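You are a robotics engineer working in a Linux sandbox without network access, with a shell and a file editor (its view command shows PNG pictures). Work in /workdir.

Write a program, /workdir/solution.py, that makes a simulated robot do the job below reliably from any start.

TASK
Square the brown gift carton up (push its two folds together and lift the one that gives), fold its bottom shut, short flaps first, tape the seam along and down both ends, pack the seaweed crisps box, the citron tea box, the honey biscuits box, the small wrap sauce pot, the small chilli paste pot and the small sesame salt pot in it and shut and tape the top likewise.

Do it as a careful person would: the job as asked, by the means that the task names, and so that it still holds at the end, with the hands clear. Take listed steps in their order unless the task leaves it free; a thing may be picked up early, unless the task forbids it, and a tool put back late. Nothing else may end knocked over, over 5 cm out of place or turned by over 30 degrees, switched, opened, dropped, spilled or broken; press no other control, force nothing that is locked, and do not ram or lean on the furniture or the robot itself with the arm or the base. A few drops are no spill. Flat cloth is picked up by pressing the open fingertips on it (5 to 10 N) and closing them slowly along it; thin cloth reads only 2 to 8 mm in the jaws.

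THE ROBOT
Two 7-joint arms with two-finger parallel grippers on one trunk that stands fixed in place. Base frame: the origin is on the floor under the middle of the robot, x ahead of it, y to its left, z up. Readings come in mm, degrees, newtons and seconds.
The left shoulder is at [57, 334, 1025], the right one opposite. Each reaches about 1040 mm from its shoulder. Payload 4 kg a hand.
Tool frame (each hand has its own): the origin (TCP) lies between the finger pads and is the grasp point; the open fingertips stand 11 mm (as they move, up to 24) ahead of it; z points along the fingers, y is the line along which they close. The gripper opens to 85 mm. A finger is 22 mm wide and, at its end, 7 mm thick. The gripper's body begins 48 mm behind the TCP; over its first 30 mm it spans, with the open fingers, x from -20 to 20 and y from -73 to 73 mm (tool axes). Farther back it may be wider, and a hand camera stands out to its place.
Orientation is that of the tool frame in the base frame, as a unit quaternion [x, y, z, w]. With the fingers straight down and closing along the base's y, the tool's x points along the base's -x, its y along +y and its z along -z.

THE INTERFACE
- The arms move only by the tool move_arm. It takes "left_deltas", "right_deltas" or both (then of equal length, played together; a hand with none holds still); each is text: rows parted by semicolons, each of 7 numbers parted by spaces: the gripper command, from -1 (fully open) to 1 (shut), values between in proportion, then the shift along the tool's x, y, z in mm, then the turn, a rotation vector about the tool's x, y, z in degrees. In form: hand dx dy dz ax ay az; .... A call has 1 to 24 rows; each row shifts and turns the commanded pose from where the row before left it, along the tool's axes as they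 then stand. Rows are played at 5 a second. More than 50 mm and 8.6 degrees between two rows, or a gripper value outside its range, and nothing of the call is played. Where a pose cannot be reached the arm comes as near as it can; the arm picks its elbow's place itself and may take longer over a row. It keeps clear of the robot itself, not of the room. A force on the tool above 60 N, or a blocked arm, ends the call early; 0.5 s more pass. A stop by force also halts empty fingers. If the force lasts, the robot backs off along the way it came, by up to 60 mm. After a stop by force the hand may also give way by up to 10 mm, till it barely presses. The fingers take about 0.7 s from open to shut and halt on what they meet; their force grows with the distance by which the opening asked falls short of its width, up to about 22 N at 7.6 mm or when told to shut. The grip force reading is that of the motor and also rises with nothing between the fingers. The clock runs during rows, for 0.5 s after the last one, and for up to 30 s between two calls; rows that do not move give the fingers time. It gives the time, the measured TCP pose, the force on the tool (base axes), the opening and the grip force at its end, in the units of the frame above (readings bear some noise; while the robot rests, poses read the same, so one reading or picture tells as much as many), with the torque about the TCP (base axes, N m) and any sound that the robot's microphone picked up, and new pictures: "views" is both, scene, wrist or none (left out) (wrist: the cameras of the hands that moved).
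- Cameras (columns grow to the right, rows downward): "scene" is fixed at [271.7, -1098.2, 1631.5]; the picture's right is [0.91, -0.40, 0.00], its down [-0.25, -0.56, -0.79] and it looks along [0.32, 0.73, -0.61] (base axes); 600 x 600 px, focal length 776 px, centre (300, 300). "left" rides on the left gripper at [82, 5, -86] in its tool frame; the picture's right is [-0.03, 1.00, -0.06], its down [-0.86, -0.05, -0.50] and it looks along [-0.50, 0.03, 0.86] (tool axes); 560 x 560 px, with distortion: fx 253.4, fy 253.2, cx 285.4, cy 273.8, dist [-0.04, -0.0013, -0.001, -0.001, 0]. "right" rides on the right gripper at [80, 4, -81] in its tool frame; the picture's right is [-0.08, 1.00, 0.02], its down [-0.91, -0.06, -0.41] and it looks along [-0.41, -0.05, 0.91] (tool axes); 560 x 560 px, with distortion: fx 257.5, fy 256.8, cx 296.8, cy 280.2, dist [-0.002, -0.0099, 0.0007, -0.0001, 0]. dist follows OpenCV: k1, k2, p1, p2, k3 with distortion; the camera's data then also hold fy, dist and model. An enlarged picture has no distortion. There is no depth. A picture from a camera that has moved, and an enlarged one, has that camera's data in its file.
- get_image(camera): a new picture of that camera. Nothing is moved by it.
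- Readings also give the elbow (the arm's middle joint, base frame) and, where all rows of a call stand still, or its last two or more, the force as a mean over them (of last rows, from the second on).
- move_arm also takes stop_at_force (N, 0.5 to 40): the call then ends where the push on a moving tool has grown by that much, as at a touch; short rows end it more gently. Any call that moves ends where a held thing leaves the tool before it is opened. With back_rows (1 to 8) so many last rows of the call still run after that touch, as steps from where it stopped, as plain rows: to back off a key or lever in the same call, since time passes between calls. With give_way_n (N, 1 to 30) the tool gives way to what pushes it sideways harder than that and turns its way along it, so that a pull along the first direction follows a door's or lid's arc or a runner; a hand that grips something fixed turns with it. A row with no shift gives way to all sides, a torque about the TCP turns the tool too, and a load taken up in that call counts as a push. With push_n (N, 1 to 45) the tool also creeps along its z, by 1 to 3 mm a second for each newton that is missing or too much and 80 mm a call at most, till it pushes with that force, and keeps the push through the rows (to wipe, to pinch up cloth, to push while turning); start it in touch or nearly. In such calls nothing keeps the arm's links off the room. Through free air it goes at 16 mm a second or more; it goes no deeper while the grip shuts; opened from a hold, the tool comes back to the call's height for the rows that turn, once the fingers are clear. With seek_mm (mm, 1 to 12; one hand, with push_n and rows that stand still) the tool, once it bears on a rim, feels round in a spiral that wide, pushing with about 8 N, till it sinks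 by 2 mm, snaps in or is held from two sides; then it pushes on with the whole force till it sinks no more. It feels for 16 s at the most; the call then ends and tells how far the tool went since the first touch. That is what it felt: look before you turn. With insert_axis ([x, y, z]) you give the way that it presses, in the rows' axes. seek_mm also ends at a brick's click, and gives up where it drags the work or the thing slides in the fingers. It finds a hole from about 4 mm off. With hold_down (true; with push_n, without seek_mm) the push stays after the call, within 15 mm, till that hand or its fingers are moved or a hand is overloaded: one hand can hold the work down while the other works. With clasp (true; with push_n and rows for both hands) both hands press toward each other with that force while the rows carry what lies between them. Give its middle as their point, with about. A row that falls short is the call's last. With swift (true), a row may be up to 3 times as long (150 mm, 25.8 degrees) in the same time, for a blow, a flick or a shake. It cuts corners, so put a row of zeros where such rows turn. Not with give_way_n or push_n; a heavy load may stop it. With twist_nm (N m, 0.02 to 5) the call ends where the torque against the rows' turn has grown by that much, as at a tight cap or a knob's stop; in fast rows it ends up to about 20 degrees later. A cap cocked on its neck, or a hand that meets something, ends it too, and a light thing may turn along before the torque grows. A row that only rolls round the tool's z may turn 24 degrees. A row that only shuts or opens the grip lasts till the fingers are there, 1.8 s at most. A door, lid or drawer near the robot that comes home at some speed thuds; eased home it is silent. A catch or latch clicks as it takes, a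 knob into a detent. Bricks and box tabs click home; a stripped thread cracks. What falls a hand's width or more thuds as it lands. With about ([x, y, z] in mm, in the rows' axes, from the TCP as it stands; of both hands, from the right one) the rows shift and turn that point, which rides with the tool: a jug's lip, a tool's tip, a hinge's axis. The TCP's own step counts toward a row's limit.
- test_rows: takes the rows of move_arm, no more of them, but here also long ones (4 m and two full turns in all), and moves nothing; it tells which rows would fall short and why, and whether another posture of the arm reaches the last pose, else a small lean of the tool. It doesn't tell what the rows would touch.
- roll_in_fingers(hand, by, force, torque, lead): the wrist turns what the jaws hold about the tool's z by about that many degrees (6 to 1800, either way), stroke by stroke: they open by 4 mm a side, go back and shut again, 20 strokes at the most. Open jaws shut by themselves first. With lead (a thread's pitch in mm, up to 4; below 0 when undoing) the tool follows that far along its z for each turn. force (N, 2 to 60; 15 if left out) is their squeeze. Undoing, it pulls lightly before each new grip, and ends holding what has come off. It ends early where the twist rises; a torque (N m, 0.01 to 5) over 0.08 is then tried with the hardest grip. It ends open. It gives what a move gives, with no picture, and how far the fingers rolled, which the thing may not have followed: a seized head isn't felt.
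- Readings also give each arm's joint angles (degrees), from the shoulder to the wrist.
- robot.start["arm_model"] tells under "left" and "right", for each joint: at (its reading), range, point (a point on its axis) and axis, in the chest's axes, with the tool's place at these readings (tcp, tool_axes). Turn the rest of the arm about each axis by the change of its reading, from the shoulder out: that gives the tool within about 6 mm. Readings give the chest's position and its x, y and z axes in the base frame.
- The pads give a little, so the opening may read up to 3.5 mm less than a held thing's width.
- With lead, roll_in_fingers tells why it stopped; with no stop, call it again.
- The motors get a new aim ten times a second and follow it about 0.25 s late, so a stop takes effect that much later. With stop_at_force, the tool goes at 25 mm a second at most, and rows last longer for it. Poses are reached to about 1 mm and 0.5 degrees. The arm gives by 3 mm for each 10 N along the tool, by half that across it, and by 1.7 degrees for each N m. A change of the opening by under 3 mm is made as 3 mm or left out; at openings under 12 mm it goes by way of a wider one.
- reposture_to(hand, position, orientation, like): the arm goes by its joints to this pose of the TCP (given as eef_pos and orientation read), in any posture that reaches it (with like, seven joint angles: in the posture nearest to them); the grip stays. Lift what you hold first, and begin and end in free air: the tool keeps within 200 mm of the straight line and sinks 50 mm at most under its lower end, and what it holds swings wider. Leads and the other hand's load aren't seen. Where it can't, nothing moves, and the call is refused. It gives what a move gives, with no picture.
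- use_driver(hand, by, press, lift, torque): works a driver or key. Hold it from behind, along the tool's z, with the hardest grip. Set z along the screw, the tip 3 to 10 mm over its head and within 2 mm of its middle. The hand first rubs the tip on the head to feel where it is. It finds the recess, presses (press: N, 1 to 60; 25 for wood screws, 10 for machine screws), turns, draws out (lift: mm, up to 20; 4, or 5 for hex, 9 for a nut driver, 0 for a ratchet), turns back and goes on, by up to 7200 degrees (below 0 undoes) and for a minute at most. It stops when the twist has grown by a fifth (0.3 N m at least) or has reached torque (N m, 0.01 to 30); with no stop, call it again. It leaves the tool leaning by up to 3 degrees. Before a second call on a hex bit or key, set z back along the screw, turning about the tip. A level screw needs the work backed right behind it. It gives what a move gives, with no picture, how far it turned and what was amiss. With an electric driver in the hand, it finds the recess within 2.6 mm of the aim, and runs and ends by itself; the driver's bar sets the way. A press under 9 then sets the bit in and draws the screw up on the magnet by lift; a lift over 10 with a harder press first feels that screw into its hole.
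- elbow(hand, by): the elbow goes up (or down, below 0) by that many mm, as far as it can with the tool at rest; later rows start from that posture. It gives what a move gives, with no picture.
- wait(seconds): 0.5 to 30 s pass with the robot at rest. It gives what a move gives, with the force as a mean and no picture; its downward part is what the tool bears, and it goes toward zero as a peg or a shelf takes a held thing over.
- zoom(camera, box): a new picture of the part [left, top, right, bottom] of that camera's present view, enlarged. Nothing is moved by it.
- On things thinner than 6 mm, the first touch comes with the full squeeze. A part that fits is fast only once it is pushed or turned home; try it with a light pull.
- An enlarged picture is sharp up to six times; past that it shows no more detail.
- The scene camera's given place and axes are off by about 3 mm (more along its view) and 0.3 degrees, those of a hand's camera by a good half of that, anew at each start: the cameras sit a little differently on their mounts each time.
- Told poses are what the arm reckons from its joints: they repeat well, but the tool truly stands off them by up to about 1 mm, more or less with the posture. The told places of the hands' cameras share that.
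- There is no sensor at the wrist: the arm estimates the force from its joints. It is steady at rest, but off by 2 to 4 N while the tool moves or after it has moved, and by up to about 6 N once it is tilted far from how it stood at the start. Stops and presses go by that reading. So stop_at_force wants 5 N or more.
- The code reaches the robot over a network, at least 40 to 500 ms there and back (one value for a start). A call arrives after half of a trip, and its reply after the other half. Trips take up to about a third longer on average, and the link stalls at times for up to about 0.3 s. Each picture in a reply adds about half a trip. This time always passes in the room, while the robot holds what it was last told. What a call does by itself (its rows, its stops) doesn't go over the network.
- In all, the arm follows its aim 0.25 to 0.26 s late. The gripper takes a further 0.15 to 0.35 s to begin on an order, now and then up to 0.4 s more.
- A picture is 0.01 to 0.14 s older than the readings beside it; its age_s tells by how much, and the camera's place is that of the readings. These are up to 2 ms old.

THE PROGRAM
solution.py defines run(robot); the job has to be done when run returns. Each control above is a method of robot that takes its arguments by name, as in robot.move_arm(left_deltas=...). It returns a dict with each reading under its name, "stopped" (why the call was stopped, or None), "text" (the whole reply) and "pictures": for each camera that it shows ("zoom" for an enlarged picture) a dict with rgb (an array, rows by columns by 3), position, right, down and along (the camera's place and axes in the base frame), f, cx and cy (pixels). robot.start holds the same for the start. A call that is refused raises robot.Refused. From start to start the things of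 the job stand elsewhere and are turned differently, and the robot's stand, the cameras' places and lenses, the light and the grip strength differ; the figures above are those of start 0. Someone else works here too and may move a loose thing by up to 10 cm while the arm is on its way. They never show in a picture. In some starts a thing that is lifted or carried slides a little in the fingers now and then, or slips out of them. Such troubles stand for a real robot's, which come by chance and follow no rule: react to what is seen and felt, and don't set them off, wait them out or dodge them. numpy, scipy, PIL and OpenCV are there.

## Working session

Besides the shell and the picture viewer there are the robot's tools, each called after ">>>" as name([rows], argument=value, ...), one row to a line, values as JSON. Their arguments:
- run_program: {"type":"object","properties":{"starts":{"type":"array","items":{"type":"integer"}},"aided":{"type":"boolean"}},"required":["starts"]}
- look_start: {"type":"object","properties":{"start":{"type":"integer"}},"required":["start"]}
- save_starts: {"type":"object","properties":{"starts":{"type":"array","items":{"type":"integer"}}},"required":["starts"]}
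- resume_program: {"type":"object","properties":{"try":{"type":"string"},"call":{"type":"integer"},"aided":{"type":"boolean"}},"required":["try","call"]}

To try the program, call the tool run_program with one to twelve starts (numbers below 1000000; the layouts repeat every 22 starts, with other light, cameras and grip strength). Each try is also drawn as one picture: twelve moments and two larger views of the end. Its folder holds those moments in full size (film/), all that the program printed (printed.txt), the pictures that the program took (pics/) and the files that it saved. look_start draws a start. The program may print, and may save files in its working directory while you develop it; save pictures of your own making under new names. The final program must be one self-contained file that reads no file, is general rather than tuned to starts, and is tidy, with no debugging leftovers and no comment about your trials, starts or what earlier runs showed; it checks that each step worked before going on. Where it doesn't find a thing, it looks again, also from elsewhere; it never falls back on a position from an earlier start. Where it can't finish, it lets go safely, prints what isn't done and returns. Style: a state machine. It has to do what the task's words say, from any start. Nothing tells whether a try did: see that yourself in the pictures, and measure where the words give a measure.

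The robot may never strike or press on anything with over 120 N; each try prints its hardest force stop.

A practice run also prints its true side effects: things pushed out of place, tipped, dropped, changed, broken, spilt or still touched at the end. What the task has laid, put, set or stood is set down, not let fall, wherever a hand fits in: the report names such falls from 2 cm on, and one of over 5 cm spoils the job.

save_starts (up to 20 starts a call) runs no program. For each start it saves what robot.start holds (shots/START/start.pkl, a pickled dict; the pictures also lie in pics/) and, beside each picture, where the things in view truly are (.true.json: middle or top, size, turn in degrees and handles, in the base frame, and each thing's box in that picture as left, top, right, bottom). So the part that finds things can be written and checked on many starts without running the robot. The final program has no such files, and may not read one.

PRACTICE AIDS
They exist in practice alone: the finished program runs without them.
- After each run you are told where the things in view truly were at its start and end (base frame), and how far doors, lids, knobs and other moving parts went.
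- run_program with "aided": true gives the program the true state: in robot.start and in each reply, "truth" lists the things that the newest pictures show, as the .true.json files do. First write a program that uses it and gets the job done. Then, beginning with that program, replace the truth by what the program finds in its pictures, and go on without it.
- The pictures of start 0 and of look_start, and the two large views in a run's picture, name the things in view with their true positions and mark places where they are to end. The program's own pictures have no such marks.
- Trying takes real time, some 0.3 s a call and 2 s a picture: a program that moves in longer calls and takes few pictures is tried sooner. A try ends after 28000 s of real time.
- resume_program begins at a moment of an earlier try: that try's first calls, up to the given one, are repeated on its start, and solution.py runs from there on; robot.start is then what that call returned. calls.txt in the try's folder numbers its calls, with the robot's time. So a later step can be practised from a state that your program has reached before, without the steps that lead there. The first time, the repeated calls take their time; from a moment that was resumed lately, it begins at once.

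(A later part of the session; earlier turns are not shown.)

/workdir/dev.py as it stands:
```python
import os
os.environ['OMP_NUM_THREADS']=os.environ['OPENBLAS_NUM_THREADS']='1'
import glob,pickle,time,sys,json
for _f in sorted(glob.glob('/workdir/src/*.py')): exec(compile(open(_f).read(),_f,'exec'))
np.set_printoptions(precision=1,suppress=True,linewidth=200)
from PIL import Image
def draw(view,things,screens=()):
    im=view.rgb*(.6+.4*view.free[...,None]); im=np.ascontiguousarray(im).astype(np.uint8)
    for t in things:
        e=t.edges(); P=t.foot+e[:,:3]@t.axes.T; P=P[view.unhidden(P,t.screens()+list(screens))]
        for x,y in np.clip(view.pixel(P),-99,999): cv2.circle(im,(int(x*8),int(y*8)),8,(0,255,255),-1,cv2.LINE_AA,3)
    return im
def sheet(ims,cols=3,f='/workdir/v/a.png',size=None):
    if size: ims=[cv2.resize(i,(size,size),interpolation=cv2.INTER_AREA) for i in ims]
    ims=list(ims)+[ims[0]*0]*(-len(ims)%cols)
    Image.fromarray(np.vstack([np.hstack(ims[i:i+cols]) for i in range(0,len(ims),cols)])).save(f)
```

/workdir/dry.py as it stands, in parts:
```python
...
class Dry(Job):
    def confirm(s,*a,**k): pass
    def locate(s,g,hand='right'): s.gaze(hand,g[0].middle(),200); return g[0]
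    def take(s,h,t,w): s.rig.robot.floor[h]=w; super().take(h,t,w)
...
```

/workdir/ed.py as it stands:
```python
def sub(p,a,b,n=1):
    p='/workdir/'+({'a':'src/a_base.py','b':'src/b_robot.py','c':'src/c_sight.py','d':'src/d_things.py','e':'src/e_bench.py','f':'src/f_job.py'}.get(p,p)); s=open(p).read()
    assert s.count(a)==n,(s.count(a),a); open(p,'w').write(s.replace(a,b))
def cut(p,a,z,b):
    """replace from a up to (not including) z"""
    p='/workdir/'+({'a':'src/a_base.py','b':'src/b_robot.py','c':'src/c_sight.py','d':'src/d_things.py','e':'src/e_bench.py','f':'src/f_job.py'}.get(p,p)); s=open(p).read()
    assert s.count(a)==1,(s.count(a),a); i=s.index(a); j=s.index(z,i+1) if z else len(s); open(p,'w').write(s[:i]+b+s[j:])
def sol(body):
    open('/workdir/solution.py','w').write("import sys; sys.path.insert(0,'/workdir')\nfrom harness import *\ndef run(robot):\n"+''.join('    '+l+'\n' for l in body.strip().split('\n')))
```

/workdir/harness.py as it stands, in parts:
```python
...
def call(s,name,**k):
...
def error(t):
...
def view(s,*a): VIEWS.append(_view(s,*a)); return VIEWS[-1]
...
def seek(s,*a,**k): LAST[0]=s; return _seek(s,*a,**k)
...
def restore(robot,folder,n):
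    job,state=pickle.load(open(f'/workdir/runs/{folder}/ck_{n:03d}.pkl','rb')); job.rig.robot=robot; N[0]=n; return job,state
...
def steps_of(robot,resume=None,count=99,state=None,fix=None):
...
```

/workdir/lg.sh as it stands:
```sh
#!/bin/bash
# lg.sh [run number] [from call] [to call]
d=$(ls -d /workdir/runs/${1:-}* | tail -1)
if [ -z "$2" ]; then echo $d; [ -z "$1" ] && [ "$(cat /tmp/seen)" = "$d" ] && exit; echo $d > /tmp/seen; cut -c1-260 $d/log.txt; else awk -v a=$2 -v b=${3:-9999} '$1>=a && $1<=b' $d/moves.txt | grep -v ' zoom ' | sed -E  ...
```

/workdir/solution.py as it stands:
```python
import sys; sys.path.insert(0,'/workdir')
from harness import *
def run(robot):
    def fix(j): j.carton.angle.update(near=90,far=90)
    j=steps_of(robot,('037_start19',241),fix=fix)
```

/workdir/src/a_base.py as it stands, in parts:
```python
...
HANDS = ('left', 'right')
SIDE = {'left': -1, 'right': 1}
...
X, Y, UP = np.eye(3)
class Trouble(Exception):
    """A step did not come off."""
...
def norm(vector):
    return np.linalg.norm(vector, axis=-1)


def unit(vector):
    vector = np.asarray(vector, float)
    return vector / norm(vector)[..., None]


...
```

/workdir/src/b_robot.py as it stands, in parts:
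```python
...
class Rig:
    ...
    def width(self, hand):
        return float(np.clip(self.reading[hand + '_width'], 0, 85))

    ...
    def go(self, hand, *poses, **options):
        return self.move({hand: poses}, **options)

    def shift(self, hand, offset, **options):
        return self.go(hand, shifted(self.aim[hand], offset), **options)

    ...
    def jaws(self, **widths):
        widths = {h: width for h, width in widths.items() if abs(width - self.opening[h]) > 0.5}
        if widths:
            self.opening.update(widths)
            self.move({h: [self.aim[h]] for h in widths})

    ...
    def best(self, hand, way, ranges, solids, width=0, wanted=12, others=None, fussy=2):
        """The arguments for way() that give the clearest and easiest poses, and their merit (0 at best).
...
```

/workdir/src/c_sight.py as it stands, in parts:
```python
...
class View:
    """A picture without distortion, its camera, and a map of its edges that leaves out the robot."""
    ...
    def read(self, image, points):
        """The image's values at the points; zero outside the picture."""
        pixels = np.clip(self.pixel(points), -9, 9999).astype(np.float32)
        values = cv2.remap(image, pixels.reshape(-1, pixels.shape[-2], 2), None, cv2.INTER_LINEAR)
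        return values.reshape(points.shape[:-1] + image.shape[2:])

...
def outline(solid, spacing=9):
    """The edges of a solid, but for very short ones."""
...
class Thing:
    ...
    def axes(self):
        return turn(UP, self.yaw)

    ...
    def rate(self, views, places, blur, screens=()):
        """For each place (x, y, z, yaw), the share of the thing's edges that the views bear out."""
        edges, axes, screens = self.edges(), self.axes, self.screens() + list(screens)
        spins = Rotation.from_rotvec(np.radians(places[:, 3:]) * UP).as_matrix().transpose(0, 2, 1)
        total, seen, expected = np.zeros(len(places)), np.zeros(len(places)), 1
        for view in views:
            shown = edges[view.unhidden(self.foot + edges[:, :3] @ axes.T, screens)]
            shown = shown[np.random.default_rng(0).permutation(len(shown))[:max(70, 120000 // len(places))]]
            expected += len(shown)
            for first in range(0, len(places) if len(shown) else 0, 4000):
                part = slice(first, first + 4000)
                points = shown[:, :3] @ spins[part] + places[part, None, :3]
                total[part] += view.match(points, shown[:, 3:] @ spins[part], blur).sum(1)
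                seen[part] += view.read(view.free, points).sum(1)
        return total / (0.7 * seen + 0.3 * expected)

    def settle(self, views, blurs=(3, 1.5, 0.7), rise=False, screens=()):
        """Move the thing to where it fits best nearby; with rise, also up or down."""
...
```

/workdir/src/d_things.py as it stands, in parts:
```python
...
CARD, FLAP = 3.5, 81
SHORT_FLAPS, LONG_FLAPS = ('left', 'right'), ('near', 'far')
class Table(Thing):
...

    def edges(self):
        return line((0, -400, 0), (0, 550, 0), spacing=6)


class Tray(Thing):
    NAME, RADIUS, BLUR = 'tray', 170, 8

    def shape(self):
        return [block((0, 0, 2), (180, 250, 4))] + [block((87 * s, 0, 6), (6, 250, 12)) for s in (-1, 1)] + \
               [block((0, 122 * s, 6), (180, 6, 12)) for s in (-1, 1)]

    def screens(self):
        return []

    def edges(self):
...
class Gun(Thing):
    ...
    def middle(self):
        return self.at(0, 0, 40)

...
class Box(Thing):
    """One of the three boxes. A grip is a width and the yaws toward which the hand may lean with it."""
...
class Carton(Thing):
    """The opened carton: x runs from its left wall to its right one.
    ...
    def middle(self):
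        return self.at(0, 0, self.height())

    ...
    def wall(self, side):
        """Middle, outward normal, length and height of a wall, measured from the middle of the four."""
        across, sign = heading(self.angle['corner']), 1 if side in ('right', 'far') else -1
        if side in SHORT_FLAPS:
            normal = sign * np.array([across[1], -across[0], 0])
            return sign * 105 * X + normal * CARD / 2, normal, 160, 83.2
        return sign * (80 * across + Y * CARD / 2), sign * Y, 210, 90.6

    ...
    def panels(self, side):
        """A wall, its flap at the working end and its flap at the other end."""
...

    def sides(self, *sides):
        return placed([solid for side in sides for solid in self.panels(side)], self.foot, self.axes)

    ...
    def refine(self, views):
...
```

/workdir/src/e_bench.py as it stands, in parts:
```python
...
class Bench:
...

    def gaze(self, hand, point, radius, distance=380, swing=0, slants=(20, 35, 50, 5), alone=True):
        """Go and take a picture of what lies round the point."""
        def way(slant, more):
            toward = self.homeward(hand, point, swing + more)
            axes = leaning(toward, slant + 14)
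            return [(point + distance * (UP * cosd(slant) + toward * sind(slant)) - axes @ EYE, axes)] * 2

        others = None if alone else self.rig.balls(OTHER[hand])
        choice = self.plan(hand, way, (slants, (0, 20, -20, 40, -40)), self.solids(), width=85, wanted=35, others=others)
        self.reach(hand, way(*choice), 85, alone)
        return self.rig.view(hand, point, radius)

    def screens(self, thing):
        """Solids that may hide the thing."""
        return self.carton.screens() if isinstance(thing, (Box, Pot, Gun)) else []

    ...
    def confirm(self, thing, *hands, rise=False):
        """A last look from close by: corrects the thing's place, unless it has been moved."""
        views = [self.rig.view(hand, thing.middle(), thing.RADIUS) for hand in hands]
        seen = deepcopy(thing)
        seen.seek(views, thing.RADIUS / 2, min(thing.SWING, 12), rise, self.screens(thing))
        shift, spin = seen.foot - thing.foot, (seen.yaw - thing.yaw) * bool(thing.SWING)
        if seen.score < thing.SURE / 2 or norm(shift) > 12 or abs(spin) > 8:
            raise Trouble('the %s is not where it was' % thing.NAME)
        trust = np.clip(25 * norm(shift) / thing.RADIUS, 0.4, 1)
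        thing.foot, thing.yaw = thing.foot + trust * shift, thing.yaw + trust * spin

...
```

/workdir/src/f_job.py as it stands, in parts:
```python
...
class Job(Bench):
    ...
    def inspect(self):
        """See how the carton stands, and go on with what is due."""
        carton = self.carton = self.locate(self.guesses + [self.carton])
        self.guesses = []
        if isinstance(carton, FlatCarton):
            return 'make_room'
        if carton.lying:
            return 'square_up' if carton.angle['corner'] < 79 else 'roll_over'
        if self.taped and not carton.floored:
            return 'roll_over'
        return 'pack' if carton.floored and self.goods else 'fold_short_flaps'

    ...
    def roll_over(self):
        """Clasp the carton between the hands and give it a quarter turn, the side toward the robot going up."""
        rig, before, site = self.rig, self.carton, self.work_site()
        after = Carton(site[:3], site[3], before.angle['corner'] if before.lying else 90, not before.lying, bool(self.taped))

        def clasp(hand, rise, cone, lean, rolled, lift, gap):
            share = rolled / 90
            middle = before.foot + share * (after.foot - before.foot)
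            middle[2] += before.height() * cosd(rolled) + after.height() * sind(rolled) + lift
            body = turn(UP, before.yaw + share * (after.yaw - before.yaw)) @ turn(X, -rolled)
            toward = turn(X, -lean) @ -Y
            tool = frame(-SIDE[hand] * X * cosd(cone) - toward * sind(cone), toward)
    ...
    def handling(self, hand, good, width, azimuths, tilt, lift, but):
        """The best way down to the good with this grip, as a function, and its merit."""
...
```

>>> resume_program(try="037_start19", call=241, aided=true)

```text
start 19: the program ran to its end; ended at 528 s after 42 calls; force stops 0; side effects: none; picture: runs/038_start19/film.png
truly, at the start (base frame, mm): brown gift carton middle [670.0, -205.0, 732.0], turned -111.0 degrees; seaweed crisps box middle [623.0, 172.0, 752.0], turned 11.0 degrees; brown gift carton inside top [633.0, -190.0, 814.0], turned -111.0 degrees; citron tea box middle [643.0, 3.0, 752.0], turned -6.0 degrees; honey biscuits box middle [629.0, 98.0, 752.0], turned 166.0 degrees; small wrap sauce pot middle [702.0, 169.0, 752.0], turned -91.0 degrees; small chilli paste pot middle [706.0, 86.0, 752.0], turned -53.0 degrees; small sesame salt pot middle [735.0, 21.0, 752.0], turned 173.0 degrees; brown gift carton front bottom flap middle [590.0, -174.0, 732.0], turned to 0.0 degrees (shut 90.0, open 0.0); brown gift carton left bottom flap middle [602.0, -152.0, 739.0], turned to 0.0 degrees (shut 90.0, open 0.0); brown gift carton back bottom flap middle [532.0, -323.0, 742.0], turned to 0.0 degrees (shut 90.0, open 0.0); brown gift carton right bottom flap middle [527.0, -348.0, 735.0], turned to -0.0 degrees (shut 90.0, open 0.0); brown gift carton left wall middle [679.0, -181.0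, 739.0], turned to 2.0 degrees (shut 90.0, open 0.0); brown gift carton back wall middle [613.0, -354.0, 742.0], turned to 178.0 degrees (shut 90.0, open 0.0); brown gift carton left top flap middle [756.0, -211.0, 739.0], turned to 0.0 degrees (shut 90.0, open 0.0); brown gift carton front top flap middle [751.0, -236.0, 732.0], turned to 0.0 degrees (shut 90.0, open 0.0)
truly, at the end (base frame, mm): brown gift carton middle [726.0, -243.0, 778.0], turned -90.0 degrees; seaweed crisps box middle [623.0, 172.0, 752.0], turned 11.0 degrees; citron tea box middle [643.0, 3.0, 752.0], turned -6.0 degrees; honey biscuits box middle [629.0, 98.0, 752.0], turned 166.0 degrees; small wrap sauce pot middle [702.0, 169.0, 752.0], turned -91.0 degrees; small chilli paste pot middle [706.0, 86.0, 752.0], turned -53.0 degrees; small sesame salt pot middle [735.0, 21.0, 752.0], turned 173.0 degrees; brown gift carton left top flap middle [644.0, -139.0, 860.0], turned to -0.0 degrees (shut 90.0, open 0.0); brown gift carton right top flap middle [644.0, -353.0, 860.0], turned to 0.0 degrees (shut 90.0, open 0.0); brown gift carton left wall middle [644.0, -139.0, 778.0], turned to 87.6 degrees (shut 90.0, open 0.0); brown gift carton right wall middle [644.0, -353.0, 778.0], turned to 87.6 degrees (shut 90.0, open 0.0); brown gift carton front top flap middle [726.0, -243.0, 864.0], turned to 0.1 degrees (shut 90.0, open 0.0); brown gift carton left bottom flap middle [646.0, -180.0, 736.0], turned to 89.9 degrees (shut 90.0, open 0.0); red tape gun middle [739.0, -547.0, 759.0], turned 1.0 degrees; brown gift carton right bottom flap middle [643.0, -312.0, 736.0], turned to 89.9 degrees (shut 90.0, open 0.0); brown gift carton back top flap middle [563.0, -249.0, 864.0], turned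 to 1.1 degrees (shut 90.0, open 0.0)
truly, parts that move: brown gift carton front bottom flap turns from 90 (shut) to 0 (open) degrees: 0 at the start, 0 to 90.3 on the way, 90.2 at the end; brown gift carton left bottom flap turns from 90 (shut) to 0 (open) degrees: 0 at the start, 0 to 90 on the way, 89.9 at the end; brown gift carton back bottom flap turns from 90 (shut) to 0 (open) degrees: 0 at the start, 0 to 90.3 on the way, 90.2 at the end; brown gift carton right bottom flap turns from 90 (shut) to 0 (open) degrees: -0 at the start, -0 to 90 on the way, 89.9 at the end; brown gift carton left wall turns from 90 (shut) to 0 (open) degrees: 2 at the start, 2 to 87.6 on the way, 87.6 at the end; brown gift carton back wall turns from 90 (shut) to 0 (open) degrees: 178 at the start, 92.4 to 178 on the way, 92.4 at the end; brown gift carton left top flap turns from 90 (shut) to 0 (open) degrees: 0 at the start, 0 to 0 on the way, -0 at the end; brown gift carton front top flap turns from 90 (shut) to 0 (open) degrees: 0 at the start, 0 to 0.7 on the way, 0.1 at the end
```

```bash
cd /workdir && ./lg.sh
```

```text
/workdir/runs/038_start19
241 ROLL_OVER t=414 real=180
   248 confirm carton [650.5 -241.6 729.4] -86.9 s=0.19 l=90 r=90 n=90 f=90 c=87 err [-2. -1.6 -1.6] bb=90.2 fb=90.3 lb=90 rb=90 lw=87.6 rw=87.6
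254 INSPECT t=450 real=217
   258 locate carton [644. -246.3 729.4] -90.3 s=0.52 c=90 err [-0. 3.2 -1.1] bb=90.2 fb=90.2 lb=89.9 lw=87.6
258 ROLL_OVER t=460 real=226
   265 confirm carton [650.3 -254.9 729.4] -92.0 s=0.17 c=90 err [5.8 -5.9 -1.1] bb=90.2 fb=90.2 lb=89.9 rb=89.9 lw=87.6 rw=87.6
271 INSPECT t=498 real=261
   276 locate carton [688.3 -250.3 729.4] -89.9 s=0.42 l=-3 r=-2 n=-2 f=-8 c=90 err [43.8 -4.3 34.9] fb=90.2 lb=89.9 lw=87.6
276 ROLL_OVER t=509 real=270
   283 confirm carton [775.7 -315.1 729.4] -100.1 s=0.06 l=-3 r=-2 n=-2 f=-8 c=90 err [131.7 -69.1 34.9] lb=89.9 rb=89.9 lw=87.6 rw=87.6
FAILED 283 Trouble('the carton is not where it was') ['roll_over:227', 'g:51', 'confirm:102']
{'move_arm': 46, 'reposture_to': 45, 'zoom': 5}
```

```bash
cd /workdir && cat > refit.py <<'EOF'
# refit.py file [reach]: refit each guess of a saved locate
from dev import *
import harness
def load(f):
    raw,things,before,truth=pickle.load(open(f,'rb')); return [View(*r) for r in raw],things,before,truth
if __name__=='__main__':
    V,th,before,T=load(sys.argv[1]); harness.TRUTH.update(T); harness.FRESH[:]=list(T); out=[]
    for s in before if isinstance(before,list) else [before]:
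        g=deepcopy(s); g.settle(V)
        s.seek(V,110,s.SWING); a=s.score; s.refine(V); print(s.NAME,s.foot,'%.1f local %.2f seek %.2f ref %.2f'%(s.yaw,g.score,a,s.score),{k:round(float(v)) for k,v in s.angle.items()},harness.error(s)); out+=[draw(v,[s]) for v in V]
    sheet(out,min(3,len(out)))
EOF
python refit.py runs/038_start19/v_276_locate.pkl
```

```text
carton [ 645.9 -246.   729.4] -90.3 local 0.32 seek 0.32 ref 0.41 {'left': 0, 'right': -1, 'near': 0, 'far': 0, 'corner': 92} err [ 1.4 -0.  -1.6] fb=90.2 lb=89.9 lw=87.6
carton [ 688.3 -250.3  729.4] -89.9 local 0.10 seek 0.27 ref 0.42 {'left': -3, 'right': -2, 'near': -2, 'far': -8, 'corner': 90} err [43.8 -4.3 34.9] fb=90.2 lb=89.9 lw=87.6
```

View /workdir/v/a.png

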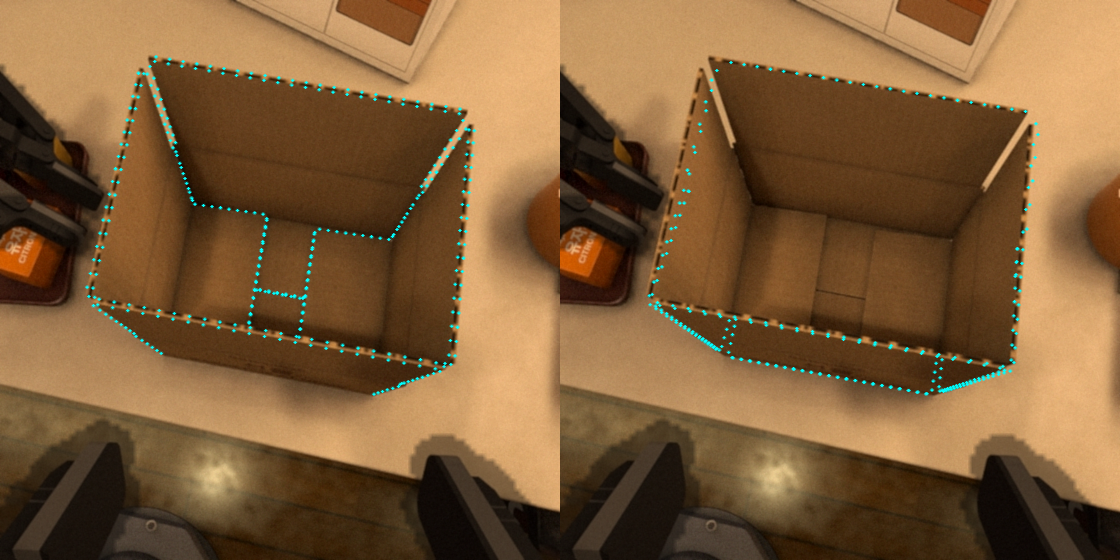

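```bash
cd /workdir && python - <<'EOF'
from ed import *
sub('c',"""            expected += len(shown)
""","""            weights = norm(np.cross(unit(self.foot + shown[:, :3] @ axes.T - view.eye), shown[:, 3:] @ axes.T))
            expected += weights.sum()
""")
sub('c',"shown[:, 3:] @ spins[part], blur).sum(1)","shown[:, 3:] @ spins[part], blur) @ weights")
sub('c',"view.read(view.free, points).sum(1)","view.read(view.free, points) @ weights")
cut('d','''    def edges(self):
        """All edges''',"    def sides(",'''    def edges(self):
        """The edges of the panels, but for creases that lie too flat to show."""
        parts = []
        for side in SHORT_FLAPS + LONG_FLAPS:
            wall, *flaps = self.panels(side)
            edges = outline(wall, 13)
            height = (edges[:, :3] - wall.centre) @ wall.axes[:, 2] / wall.half[2]
            parts.append(edges[((height < 0.99) | (self.angle[side] > 25)) & ((height > -0.99) | self.floored)])
            for flap in flaps:
                edges = outline(flap)
                parts.append(edges[(edges[:, :3] - flap.centre) @ flap.axes[:, 2] > 1 - FLAP / 2])
        return np.vstack(parts)

''')
EOF
python refit.py runs/038_start19/v_276_locate.pkl; python refit.py runs/038_start19/v_258_locate.pkl;python refit.py runs/032_start19/v_073_locate.pkl; python refit.py runs/031_start19/v_053_locate.pkl; python refit.py runs/038_start19/v_258_locate.pkl >/dev/null
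```

```text
carton [ 645.8 -246.1  729.4] -89.9 local 0.34 seek 0.34 ref 0.40 {'left': 0, 'right': -1, 'near': 0, 'far': 0, 'corner': 92} err [ 1.3 -0.1 -1.6] fb=90.2 lb=89.9 lw=87.6
carton [ 689.6 -248.1  729.4] -90.1 local 0.12 seek 0.26 ref 0.38 {'left': -5, 'right': -6, 'near': -7, 'far': -4, 'corner': 90} err [45.1 -2.1 34.9] fb=90.2 lb=89.9 lw=87.6
carton [ 643.8 -246.4  729.4] -90.3 local 0.51 seek 0.51 ref 0.51 {'left': 0, 'right': 0, 'near': -1, 'far': 0, 'corner': 90} err [-0.2  3.1 -1.1] bb=90.2 fb=90.2 lb=89.9 lw=87.6
carton [ 600.8 -246.5  729.4] -90.2 local 0.10 seek 0.23 ref 0.34 {'left': 90, 'right': 90, 'near': 87, 'far': 92, 'corner': 91} err [-43.2   3.   41.4] bb=90.2 fb=90.2 lb=89.9 lw=87.6
carton [ 651.8 -237.4  729.4] -88.3 local 0.34 seek 0.34 ref 0.45 {'left': 0, 'right': 0, 'near': 0, 'far': -1, 'corner': 89} err [ 0.8  0.6 -1.6] lw=88.6
carton [ 697.3 -264.6  729.4] -87.6 local 0.08 seek 0.24 ref 0.26 {'left': 6, 'right': 6, 'near': -8, 'far': 4, 'corner': 86} err [ 46.3 -26.6 -44.3] lw=88.6
carton [ 656.2 -250.   729.4] -108.6 local 0.50 seek 0.50 ref 0.51 {'left': 3, 'right': 0, 'near': 0, 'far': -1, 'corner': 86} err [ 1.2  2.5 -1.3] lw=87.8 rw=87.8
carton [ 660.4 -235.   729.4] -108.8 local 0.21 seek 0.39 ref 0.41 {'left': -1, 'right': -1, 'near': -2, 'far': -7, 'corner': 74} err [ 5.4 17.5 -4.2] lw=87.8 rw=87.8
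carton [ 662.5 -230.4  729.4] -108.8 local 0.21 seek 0.32 ref 0.39 {'left': 0, 'right': -6, 'near': 2, 'far': 0, 'corner': 74} err [ 7.5 22.1 -4.4] lw=87.8 rw=87.8
carton [ 667.4 -215.8  729.4] -108.6 local 0.20 seek 0.33 ref 0.34 {'left': 4, 'right': 0, 'near': 6, 'far': -2, 'corner': 50} err [ 12.4  36.7 -19.8] lw=87.8 rw=87.8
carton [ 600.6 -400.1  729.4] -109.0 local 0.19 seek 0.27 ref 0.32 {'left': -6, 'right': 0, 'near': 14, 'far': -4, 'corner': 14} err [ -54.4 -147.6  -62.1] lw=87.8 rw=87.8
```

View /workdir/v/a.png

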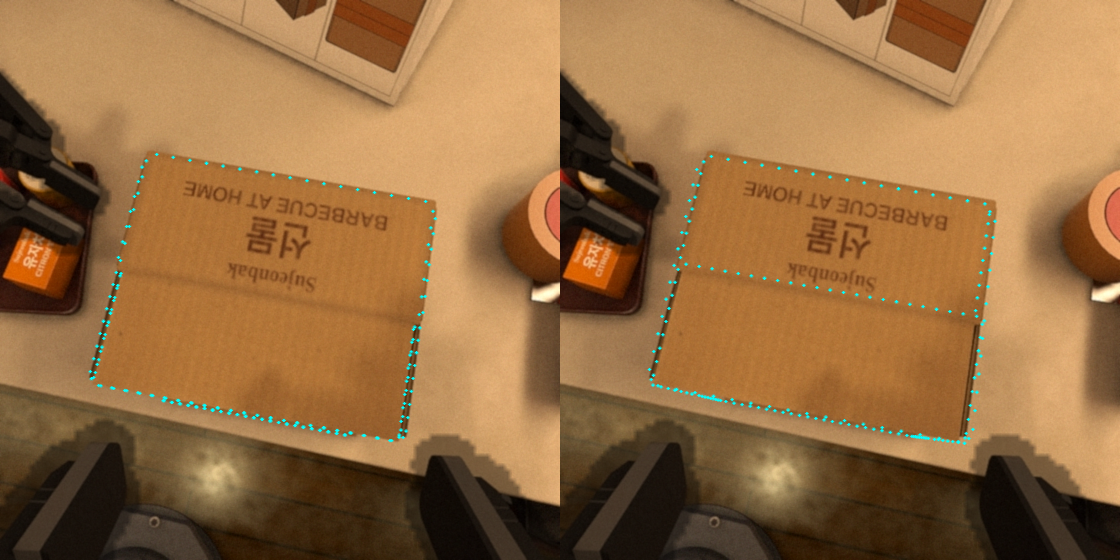

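```bash
cd /workdir && python - <<'EOF'
from ed import *
cut('e',"    def locate(","    def confirm(",'''    def locate(self, guesses, hands=HANDS):
        """Look for a thing that may have been moved; of several guesses at it, gives the one that fits best."""
        views, first = [], guesses[0]
        for attempt, reach in enumerate((110, 160, 220)):
            for hand in hands[::-1]:
                swing = SIDE[hand] * (15, 45, -25)[attempt]
                views.append(self.gaze(hand, first.middle(), first.RADIUS + reach - 50, swing, (35, 25, 45, 12)))
            found = deepcopy(guesses)
            for thing in found:
                thing.seek(views, reach, thing.SWING * (attempt + 1), screens=self.screens(thing))
                thing.refine(views)
            thing = max(found, key=lambda thing: thing.score + 0.03 * (thing is found[0]))
            if thing.score > thing.SURE:
                return thing
        raise Trouble('the %s is not to be found' % first.NAME)

''')
sub('e',"def gaze(self, hand, point, radius, distance=380, swing=0, slants=(20, 35, 50, 5), alone=True)","def gaze(self, hand, point, radius, swing=0, slants=(20, 35, 50, 5), distance=380, alone=True)")
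sub('e',"trust = np.clip(25 * norm(shift) / thing.RADIUS, 0.4, 1)","trust = np.clip(25 * norm(shift) / thing.RADIUS, 0.4, 1) * (seen.score > thing.SURE)")
sub('f',"""        after = Carton(site[:3], site[3], before.angle['corner'] if before.lying else 90, not before.lying, bool(self.taped))""",
"""        corner = before.angle['corner'] if before.lying else 180 - before.angle['corner']
        after = Carton(site[:3], site[3], corner, not before.lying, bool(self.taped))""")
sub('f',"'square_up' if carton.angle['corner'] < 79 else","'square_up' if carton.angle['corner'] < 79 and not self.taped else")
sol('''
def fix(j): j.guesses[0].angle.update(corner=92)
j=steps_of(robot,('038_start19',271),fix=fix)''')
EOF
```

```text
(no output)
```

>>> resume_program(try="038_start19", call=271, aided=true)

```text
start 19: the program ran to its end; ended at 675 s after 80 calls; force stops 0; side effects: gift honey broken; picture: runs/039_start19/film.png
truly, at the start (base frame, mm): brown gift carton middle [670.0, -205.0, 732.0], turned -111.0 degrees; seaweed crisps box middle [623.0, 172.0, 752.0], turned 11.0 degrees; brown gift carton inside top [633.0, -190.0, 814.0], turned -111.0 degrees; citron tea box middle [643.0, 3.0, 752.0], turned -6.0 degrees; honey biscuits box middle [629.0, 98.0, 752.0], turned 166.0 degrees; small wrap sauce pot middle [702.0, 169.0, 752.0], turned -91.0 degrees; small chilli paste pot middle [706.0, 86.0, 752.0], turned -53.0 degrees; small sesame salt pot middle [735.0, 21.0, 752.0], turned 173.0 degrees; brown gift carton front bottom flap middle [590.0, -174.0, 732.0], turned to 0.0 degrees (shut 90.0, open 0.0); brown gift carton left bottom flap middle [602.0, -152.0, 739.0], turned to 0.0 degrees (shut 90.0, open 0.0);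 brown gift carton back bottom flap middle [532.0, -323.0, 742.0], turned to 0.0 degrees (shut 90.0, open 0.0); brown gift carton right bottom flap middle [527.0, -348.0, 735.0], turned to -0.0 degrees (shut 90.0, open 0.0); brown gift carton left wall middle [679.0, -181.0, 739.0], turned to 2.0 degrees (shut 90.0, open 0.0); brown gift carton back wall middle [613.0, -354.0, 742.0], turned to 178.0 degrees (shut 90.0, open 0.0); brown gift carton left top flap middle [756.0, -211.0, 739.0], turned to 0.0 degrees (shut 90.0, open 0.0); brown gift carton front top flap middle [751.0, -236.0, 732.0], turned to 0.0 degrees (shut 90.0, open 0.0)
truly, at the end (base frame, mm): brown gift carton middle [726.0, -243.0, 778.0], turned -90.0 degrees; seaweed crisps box middle [624.0, 172.0, 752.0], turned 11.0 degrees; citron tea box middle [645.0, -194.0, 792.0], turned 0.0 degrees; honey biscuits box middle [631.0, 98.0, 752.0], turned 166.0 degrees; small wrap sauce pot middle [644.0, -246.0, 752.0], turned -179.0 degrees; small chilli paste pot middle [645.0, -304.0, 756.0], turned 178.0 degrees; small sesame salt pot middle [645.0, -191.0, 756.0], turned -78.0 degrees; goods tray middle [664.0, 96.0, 736.0], turned 7.0 degrees; brown gift carton left wall middle [644.0, -139.0, 778.0], turned to 87.6 degrees (shut 90.0, open 0.0); brown gift carton left top flap middle [644.0, -139.0, 860.0], turned to -0.0 degrees (shut 90.0, open 0.0); brown gift carton back bottom flap middle [603.0, -249.0, 732.0], turned to 90.2 degrees (shut 90.0, open 0.0); brown gift carton back wall middle [563.0, -249.0, 778.0], turned to 92.4 degrees (shut 90.0, open 0.0); brown gift carton back top flap middle [563.0, -249.0, 864.0], turned to 1.1 degrees (shut 90.0, open 0.0); brown gift carton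 front top flap middle [726.0, -243.0, 864.0], turned to 0.1 degrees (shut 90.0, open 0.0); red uniform t-shirt middle [971.0, 353.0, 771.0], its own corners (two of the hem, then the upper outer ends) [[853.0, 357.0, 736.0], [981.0, 364.0, 732.0], [871.0, 242.0, 739.0], [888.0, 420.0, 732.0]], the middle of its top edge [1086.0, 323.0, 735.0], 13% lying open
truly, parts that move: brown gift carton front bottom flap turns from 90 (shut) to 0 (open) degrees: 0 at the start, 0 to 90.3 on the way, 90.2 at the end; brown gift carton left bottom flap turns from 90 (shut) to 0 (open) degrees: 0 at the start, 0 to 90 on the way, 89.9 at the end; brown gift carton back bottom flap turns from 90 (shut) to 0 (open) degrees: 0 at the start, 0 to 90.2 on the way, 90.2 at the end; brown gift carton right bottom flap turns from 90 (shut) to 0 (open) degrees: -0 at the start, -0 to 90 on the way, 89.9 at the end; brown gift carton left wall turns from 90 (shut) to 0 (open) degrees: 2 at the start, 2 to 87.6 on the way, 87.6 at the end; brown gift carton back wall turns from 90 (shut) to 0 (open) degrees: 178 at the start, 92.4 to 178 on the way, 92.4 at the end; brown gift carton left top flap turns from 90 (shut) to 0 (open) degrees: 0 at the start, 0 to 0 on the way, -0 at the end; brown gift carton front top flap turns from 90 (shut) to 0 (open) degrees: 0 at the start, 0 to 0.7 on the way, 0.1 at the end
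```

```bash
cd /workdir && ./lg.sh
```

```text
/workdir/runs/039_start19
271 INSPECT t=498 real=65
   278 locate carton [645.5 -247. 729.4] -89.9 s=0.36 n=2 f=-2 c=92 err [1.5 -1. -1.6] lb=89.9 lw=87.6 rw=87.6
278 PACK t=510 real=75
   284 confirm pot [736.2 21.8 733.4] 41.5 s=0.75 err [1.2 0.8 -0.6] 49
293 PACK t=551 real=108
   297 confirm pot [707.4 86.6 733.4] -4.3 s=0.75 err [1.4 0.6 -0.6] 49
306 PACK t=582 real=135
   309 confirm pot [705. 168.8 733.4] 9.3 s=0.63 err [3. -0.2 -0.6] -80
317 PACK t=606 real=155
   322 confirm pot [573.3 -65.6 729.4] -71.4 s=0.63 err [0.3 0.4 -0.6] -46
331 PACK t=640 real=182
   335 confirm box [644.4 4. 733.4] -6.6 s=0.63 err [0.4 1. -0.6] -1
344 PACK t=663 real=203
   348 confirm box [630.4 99.1 733.4] -13.5 s=0.61 err [1.4 1.1 -0.6] 0
   350 transfer:478 heard: crack
FAILED 351 Trouble('the box is not properly between the fingers') ['pack:467', 'transfer:478', 'take:132']
{'move_arm': 76, 'reposture_to': 60, 'zoom': 4}
```

```bash
cd /workdir && W=150 ./lg.sh 039 284 293;  W=150 ./lg.sh 039 335 351; python - <<'EOF'
import json,glob
for s in (19,0,5):
    T={}
    for f in glob.glob(f'/workdir/shots/{s}/**/*.true.json',recursive=True):
        d=json.load(open(f)); d=d if isinstance(d,list) else d.get('things',d)
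        for t in d: T[t['name']]=t
    for k,t in T.items():
        if k.endswith(('box','pot')) and 'goal' not in k: print(s,{a:b for a,b in t.items() if a not in('box','centre')})
EOF
```

```text
285 move transfer:477 r p[737. 22.2 764.] lag[0.4 0.1 -0.4] F[2.5 -0.7 0.] w67.3 
286 move transfer:478 r p[737.4 22.5 764.1] lag[0.8 0.4 -0.3] F[2.1 1.5 0.6] w53.3 
287 move transfer:479 r p[737.3 22. 844.1] lag[0.7 -0.1 -0.3] F[2.2 0.4 -0.8] w53.3 
288 repo transfer:480 r p[790.8 -135. 1161.6] lag F[1.9 -0.5 -0.7] w53.3 
289 repo transfer:480 r p[645.8 -188.6 957.3] lag F[0.1 -0.4 0.7] w53.3 
290 move transfer:481 r p[645.6 -189.3 775.8] lag[0.2 -0.3 -0.6] F[3.3 -1. 0.7] w53.3 
291 move transfer:482 r p[645.4 -189.5 767.2] lag[0. -0.5 12.8] F[1.6 -0.7 2.3] w53.3 stopped in row 7 (right hand): the force on the tool changed by 
292 move transfer:483 r p[645.4 -189.5 767.2] lag[0. 0. 0.] F[1.9 -0.6 1.7] w61.7 
293 move transfer:485 r p[646.1 -189.2 956.9] lag[0.7 -0.2 -0.5] F[2.3 -0.2 -1.2] w61.7 
336 move transfer:477 r p[645. 4.5 764.1] lag[0.1 0.5 -0.3] F[-1.2 -2.3 0.6] w85.0 
337 move transfer:478 r p[645.3 4.1 765.] lag[0.4 0.1 0.6] F[-1.8 -2.4 3.2] w70.4 
338 move transfer:479 r p[645.2 3.8 844.1] lag[0.3 -0.2 -0.3] F[-1.6 -1.9 -1.7] w70.4 
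339 repo transfer:480 r p[578.2 10.3 998.5] lag F[1.6 -1.9 -1.5] w70.4 
340 repo transfer:480 r p[645.8 -193.6 956.9] lag F[1.3 0.4 -1.9] w70.4 
341 move transfer:481 r p[645.9 -193.7 811.4] lag[0.5 0.3 -1.] F[1.7 0. 1.6] w70.4 
342 move transfer:482 r p[646. -193.6 804.] lag[0.6 0.4 13.6] F[0.4 -0.4 1.8] w70.4 stopped in row 7 (right hand): the force on the tool changed by as
343 move transfer:483 r p[646. -193.6 804.] lag[0. 0. 0.] F[0.6 0. 1.5] w80.3 
344 move transfer:485 r p[644.4 -193.9 956.6] lag[-1. 0.1 -0.8] F[2.1 -1.2 1.] w80.3 
345 move transfer:475 r p[644.4 -193.6 957.] lag[-1. 0.4 -0.4] F[2.2 -1.2 0.9] w85.0 
346 repo transfer:475 r p[613.8 18.3 913.] lag F[3.7 -1.1 2.6] w85.0 
347 repo transfer:475 r p[631. 97.7 843.8] lag F[1.7 -2.9 3.] w85.0 
349 move transfer:477 r p[631. 97.2 763.9] lag[0.4 -1.6 -0.5] F[0.2 0.1 1.2] w85.0 
350 move transfer:478 r p[631.1 97.4 766.5] lag[0.5 -1.4 2.1] F[-0.9 -1.1 5.] w60.1 heard: crack 
351 move transfer:478 r p[630.2 97.9 764.] lag[-0.4 -0.9 -0.4] F[0.5 -1.8 2.7] w84.0 
19 {'name': 'seaweed crisps box', 'size': [72.0, 46.0, 36.0], 'yaw': 11.0, 'tilt': 0, 'foot_top_z': [734.0, 770.0]}
19 {'name': 'citron tea box', 'size': [72.0, 46.0, 36.0], 'yaw': -6.0, 'tilt': 0, 'foot_top_z': [734.0, 770.0]}
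19 {'name': 'honey biscuits box', 'size': [72.0, 46.0, 36.0], 'yaw': 166.0, 'tilt': 0, 'foot_top_z': [734.0, 770.0]}
19 {'name': 'small wrap sauce pot', 'size': [54.0, 54.0, 36.0], 'yaw': -91.0, 'tilt': 0, 'foot_top_z': [734.0, 770.0]}
19 {'name': 'small chilli paste pot', 'size': [54.0, 54.0, 36.0], 'yaw': -53.0, 'tilt': 0, 'foot_top_z': [734.0, 770.0]}
19 {'name': 'small sesame salt pot', 'size': [54.0, 54.0, 36.0], 'yaw': 173.0, 'tilt': 0, 'foot_top_z': [734.0, 770.0]}
0 {'name': 'seaweed crisps box', 'size': [72.0, 46.0, 36.0], 'yaw': -153.0, 'tilt': 0, 'foot_top_z': [740.0, 776.0]}
0 {'name': 'citron tea box', 'size': [72.0, 46.0, 36.0], 'yaw': 162.0, 'tilt': 0, 'foot_top_z': [740.0, 776.0]}
0 {'name': 'honey biscuits box', 'size': [72.0, 46.0, 36.0], 'yaw': 159.0, 'tilt': 0, 'foot_top_z': [740.0, 776.0]}
0 {'name': 'small wrap sauce pot', 'size': [54.0, 54.0, 36.0], 'yaw': 110.0, 'tilt': 0, 'foot_top_z': [740.0, 776.0]}
0 {'name': 'small chilli paste pot', 'size': [54.0, 54.0, 36.0], 'yaw': 37.0, 'tilt': 0, 'foot_top_z': [740.0, 776.0]}
0 {'name': 'small sesame salt pot', 'size': [54.0, 54.0, 36.0], 'yaw': 158.0, 'tilt': 0, 'foot_top_z': [740.0, 776.0]}
5 {'name': 'seaweed crisps box', 'size': [72.0, 46.0, 36.0], 'yaw': -114.0, 'tilt': 0, 'foot_top_z': [735.0, 771.0]}
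5 {'name': 'citron tea box', 'size': [72.0, 46.0, 36.0], 'yaw': -125.0, 'tilt': 0, 'foot_top_z': [735.0, 771.0]}
5 {'name': 'honey biscuits box', 'size': [72.0, 46.0, 36.0], 'yaw': -125.0, 'tilt': 0, 'foot_top_z': [735.0, 771.0]}
5 {'name': 'small wrap sauce pot', 'size': [54.0, 54.0, 36.0], 'yaw': 130.0, 'tilt': 0, 'foot_top_z': [735.0, 771.0]}
5 {'name': 'small chilli paste pot', 'size': [54.0, 54.0, 36.0], 'yaw': 165.0, 'tilt': 0, 'foot_top_z': [735.0, 771.0]}
5 {'name': 'small sesame salt pot', 'size': [54.0, 54.0, 36.0], 'yaw': 48.0, 'tilt': 0, 'foot_top_z': [735.0, 771.0]}
```

```bash
cd /workdir && python - <<'EOF'
from ed import *
sol('''
j,_=restore(robot,'039_start19',344); rig=j.rig
for good,hand,(w,az) in zip(sorted(j.goods,key=lambda g:g.foot[1]),('right','left'),Box.GRIPS[::-1]):
    fetch,m=j.handling(hand,good,w,az,10,80,good); log(hand,w,m)
    j.reach(hand,fetch(),min(85,w+13)); j.confirm(good,hand); rig.go(hand,fetch()[1],step=12)
    for d in (-1,0,0.5,1,1.5,2,2.5,3,4,5,6,7,8):
        rig.heard=''; rig.jaws(**{hand:w-d}); a=rig.width(hand),rig.reading[hand+'_gripper_force']
        z=''
        if 0<=d<=2.5:
            rig.shift(hand,6*UP); r=rig.call('get_image',camera=hand); z=[t['centre'] for t in r['truth'] if t['name'].endswith('box') and norm(np.array(t['centre'])-good.foot)<35]
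            b=rig.width(hand),rig.reading[hand+'_gripper_force']; z=[b,z]; rig.shift(hand,-6*UP)
        log(d,a,z,rig.heard); rig.jaws(**{hand:w+5})
        if rig.heard: break
    rig.go(hand,fetch()[0])
''')
EOF
```

```text
(no output)
```

>>> resume_program(try="039_start19", call=344, aided=true)

```text
start 19: the program ran to its end; ended at 766 s after 95 calls; force stops 0; side effects: gift seaweed broken; picture: runs/040_start19/film.png
truly, at the start (base frame, mm): brown gift carton middle [670.0, -205.0, 732.0], turned -111.0 degrees; seaweed crisps box middle [623.0, 172.0, 752.0], turned 11.0 degrees; brown gift carton inside top [633.0, -190.0, 814.0], turned -111.0 degrees; citron tea box middle [643.0, 3.0, 752.0], turned -6.0 degrees; honey biscuits box middle [629.0, 98.0, 752.0], turned 166.0 degrees; small wrap sauce pot middle [702.0, 169.0, 752.0], turned -91.0 degrees; small chilli paste pot middle [706.0, 86.0, 752.0], turned -53.0 degrees; small sesame salt pot middle [735.0, 21.0, 752.0], turned 173.0 degrees; brown gift carton front bottom flap middle [590.0, -174.0, 732.0], turned to 0.0 degrees (shut 90.0, open 0.0); brown gift carton left bottom flap middle [602.0, -152.0, 739.0], turned to 0.0 degrees (shut 90.0, open 0.0); brown gift carton back bottom flap middle [532.0, -323.0, 742.0], turned to 0.0 degrees (shut 90.0, open 0.0); brown gift carton right bottom flap middle [527.0, -348.0, 735.0], turned to -0.0 degrees (shut 90.0, open 0.0); brown gift carton left wall middle [679.0, -181.0, 739.0], turned to 2.0 degrees (shut 90.0, open 0.0); brown gift carton back wall middle [613.0, -354.0, 742.0], turned to 178.0 degrees (shut 90.0, open 0.0); brown gift carton left top flap middle [756.0, -211.0, 739.0], turned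 to 0.0 degrees (shut 90.0, open 0.0); brown gift carton front top flap middle [751.0, -236.0, 732.0], turned to 0.0 degrees (shut 90.0, open 0.0)
truly, at the end (base frame, mm): brown gift carton middle [726.0, -243.0, 778.0], turned -90.0 degrees; seaweed crisps box middle [624.0, 173.0, 752.0], turned 11.0 degrees; brown gift carton inside top [645.0, -243.0, 738.0], turned -90.0 degrees; citron tea box middle [645.0, -194.0, 792.0], turned 0.0 degrees; honey biscuits box middle [630.0, 98.0, 752.0], turned 166.0 degrees; small wrap sauce pot middle [644.0, -246.0, 752.0], turned -179.0 degrees; small chilli paste pot middle [645.0, -304.0, 756.0], turned 178.0 degrees; small sesame salt pot middle [645.0, -191.0, 756.0], turned -78.0 degrees; goods tray middle [664.0, 96.0, 736.0], turned 7.0 degrees; brown gift carton left top flap middle [644.0, -139.0, 860.0], turned to -0.0 degrees (shut 90.0, open 0.0); brown gift carton left wall middle [644.0, -139.0, 778.0], turned to 87.6 degrees (shut 90.0, open 0.0); brown gift carton right top flap middle [645.0, -353.0, 860.0], turned to 0.0 degrees (shut 90.0, open 0.0); brown gift carton left bottom flap middle [646.0, -180.0, 736.0], turned to 89.9 degrees (shut 90.0, open 0.0); brown gift carton back top flap middle [563.0, -249.0, 864.0], turned to 1.1 degrees (shut 90.0, open 0.0); red uniform t-shirt middle [971.0, 353.0, 771.0], its own corners (two of the hem, then the upper outer ends) [[853.0, 357.0, 736.0], [981.0, 364.0, 732.0], [871.0, 242.0, 739.0], [888.0, 420.0, 732.0]], the middle of its top edge [1086.0, 323.0, 735.0], 13% lying open; brown gift carton right wall middle [644.0, -353.0, 778.0], turned to 87.6 degrees (shut 90.0, open 0.0)
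truly, parts that move: brown gift carton front bottom flap turns from 90 (shut) to 0 (open) degrees: 0 at the start, 0 to 90.2 on the way, 90.2 at the end; brown gift carton left bottom flap turns from 90 (shut) to 0 (open) degrees: 0 at the start, 0 to 89.9 on the way, 89.9 at the end; brown gift carton back bottom flap turns from 90 (shut) to 0 (open) degrees: 0 at the start, 0 to 90.2 on the way, 90.2 at the end; brown gift carton right bottom flap turns from 90 (shut) to 0 (open) degrees: -0 at the start, -0 to 89.9 on the way, 89.9 at the end; brown gift carton left wall turns from 90 (shut) to 0 (open) degrees: 2 at the start, 2 to 87.6 on the way, 87.6 at the end; brown gift carton back wall turns from 90 (shut) to 0 (open) degrees: 178 at the start, 92.4 to 178 on the way, 92.4 at the end; brown gift carton left top flap turns from 90 (shut) to 0 (open) degrees: 0 at the start, 0 to 0 on the way, -0 at the end; brown gift carton front top flap turns from 90 (shut) to 0 (open) degrees: 0 at the start, 0 to 0.1 on the way, 0.1 at the end
```

```bash
cd /workdir && ./lg.sh
```

```text
/workdir/runs/040_start19
right 72 0
   348 confirm box [629.2 97.7 733.4] -13.6 s=0.64 err [0.2 -0.3 -0.6] 0
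-1 (73.2, 0.1) 
0 (72.5, 0.0) [(72.5, 0.1), [[630.0, 98.0, 752.0]]] 
0.5 (71.6, 1.0) [(71.6, 1.5), [[630.0, 98.0, 758.0]]] 
1 (71.9, 0.8) [(71.9, 0.7), [[630.0, 98.0, 759.0]]] 
1.5 (71.6, 1.5) [(71.6, 1.7), [[629.0, 98.0, 758.0]]] 
2 (69.8, 25.9) [(70.1, 0.0), [[629.0, 97.0, 752.0]]] 
2.5 (70.1, 0.0) [(70.1, 0.0), [[629.0, 98.0, 752.0]]] 
3 (69.1, 1.7) 
4 (69.1, 2.2) 
5 (68.8, 5.2) 
6 (67.9, 9.2) 
7 (67.6, 11.3) 
8 (67.6, 13.1) 
left 46 -2.2224959842561525
   400 confirm box [624.6 173.2 733.4] 10.8 s=0.64 err [0.6 1.2 -0.6] -0
-1 (47.1, 0.0) 
0 (45.9, 0.0) [(45.9, 0.1), [[623.0, 173.0, 752.0]]] 
0.5 (45.6, 1.4) [(45.6, 1.5), [[622.0, 173.0, 758.0]]] 
1 (45.9, 0.4) [(45.9, 0.6), [[623.0, 173.0, 758.0]]] 
1.5 (43.1, 28.5) [(44.3, 0.1), [[623.0, 173.0, 752.0]]] 
2 (44.3, 0.1) [(44.3, 0.1), [[623.0, 173.0, 752.0]]] 
2.5 (43.7, 0.4) [(43.7, 0.1), [[623.0, 173.0, 758.0]]] 
3 (43.7, 0.0) 
4 (41.5, 25.0) 
   438 run:14 heard: crack
```

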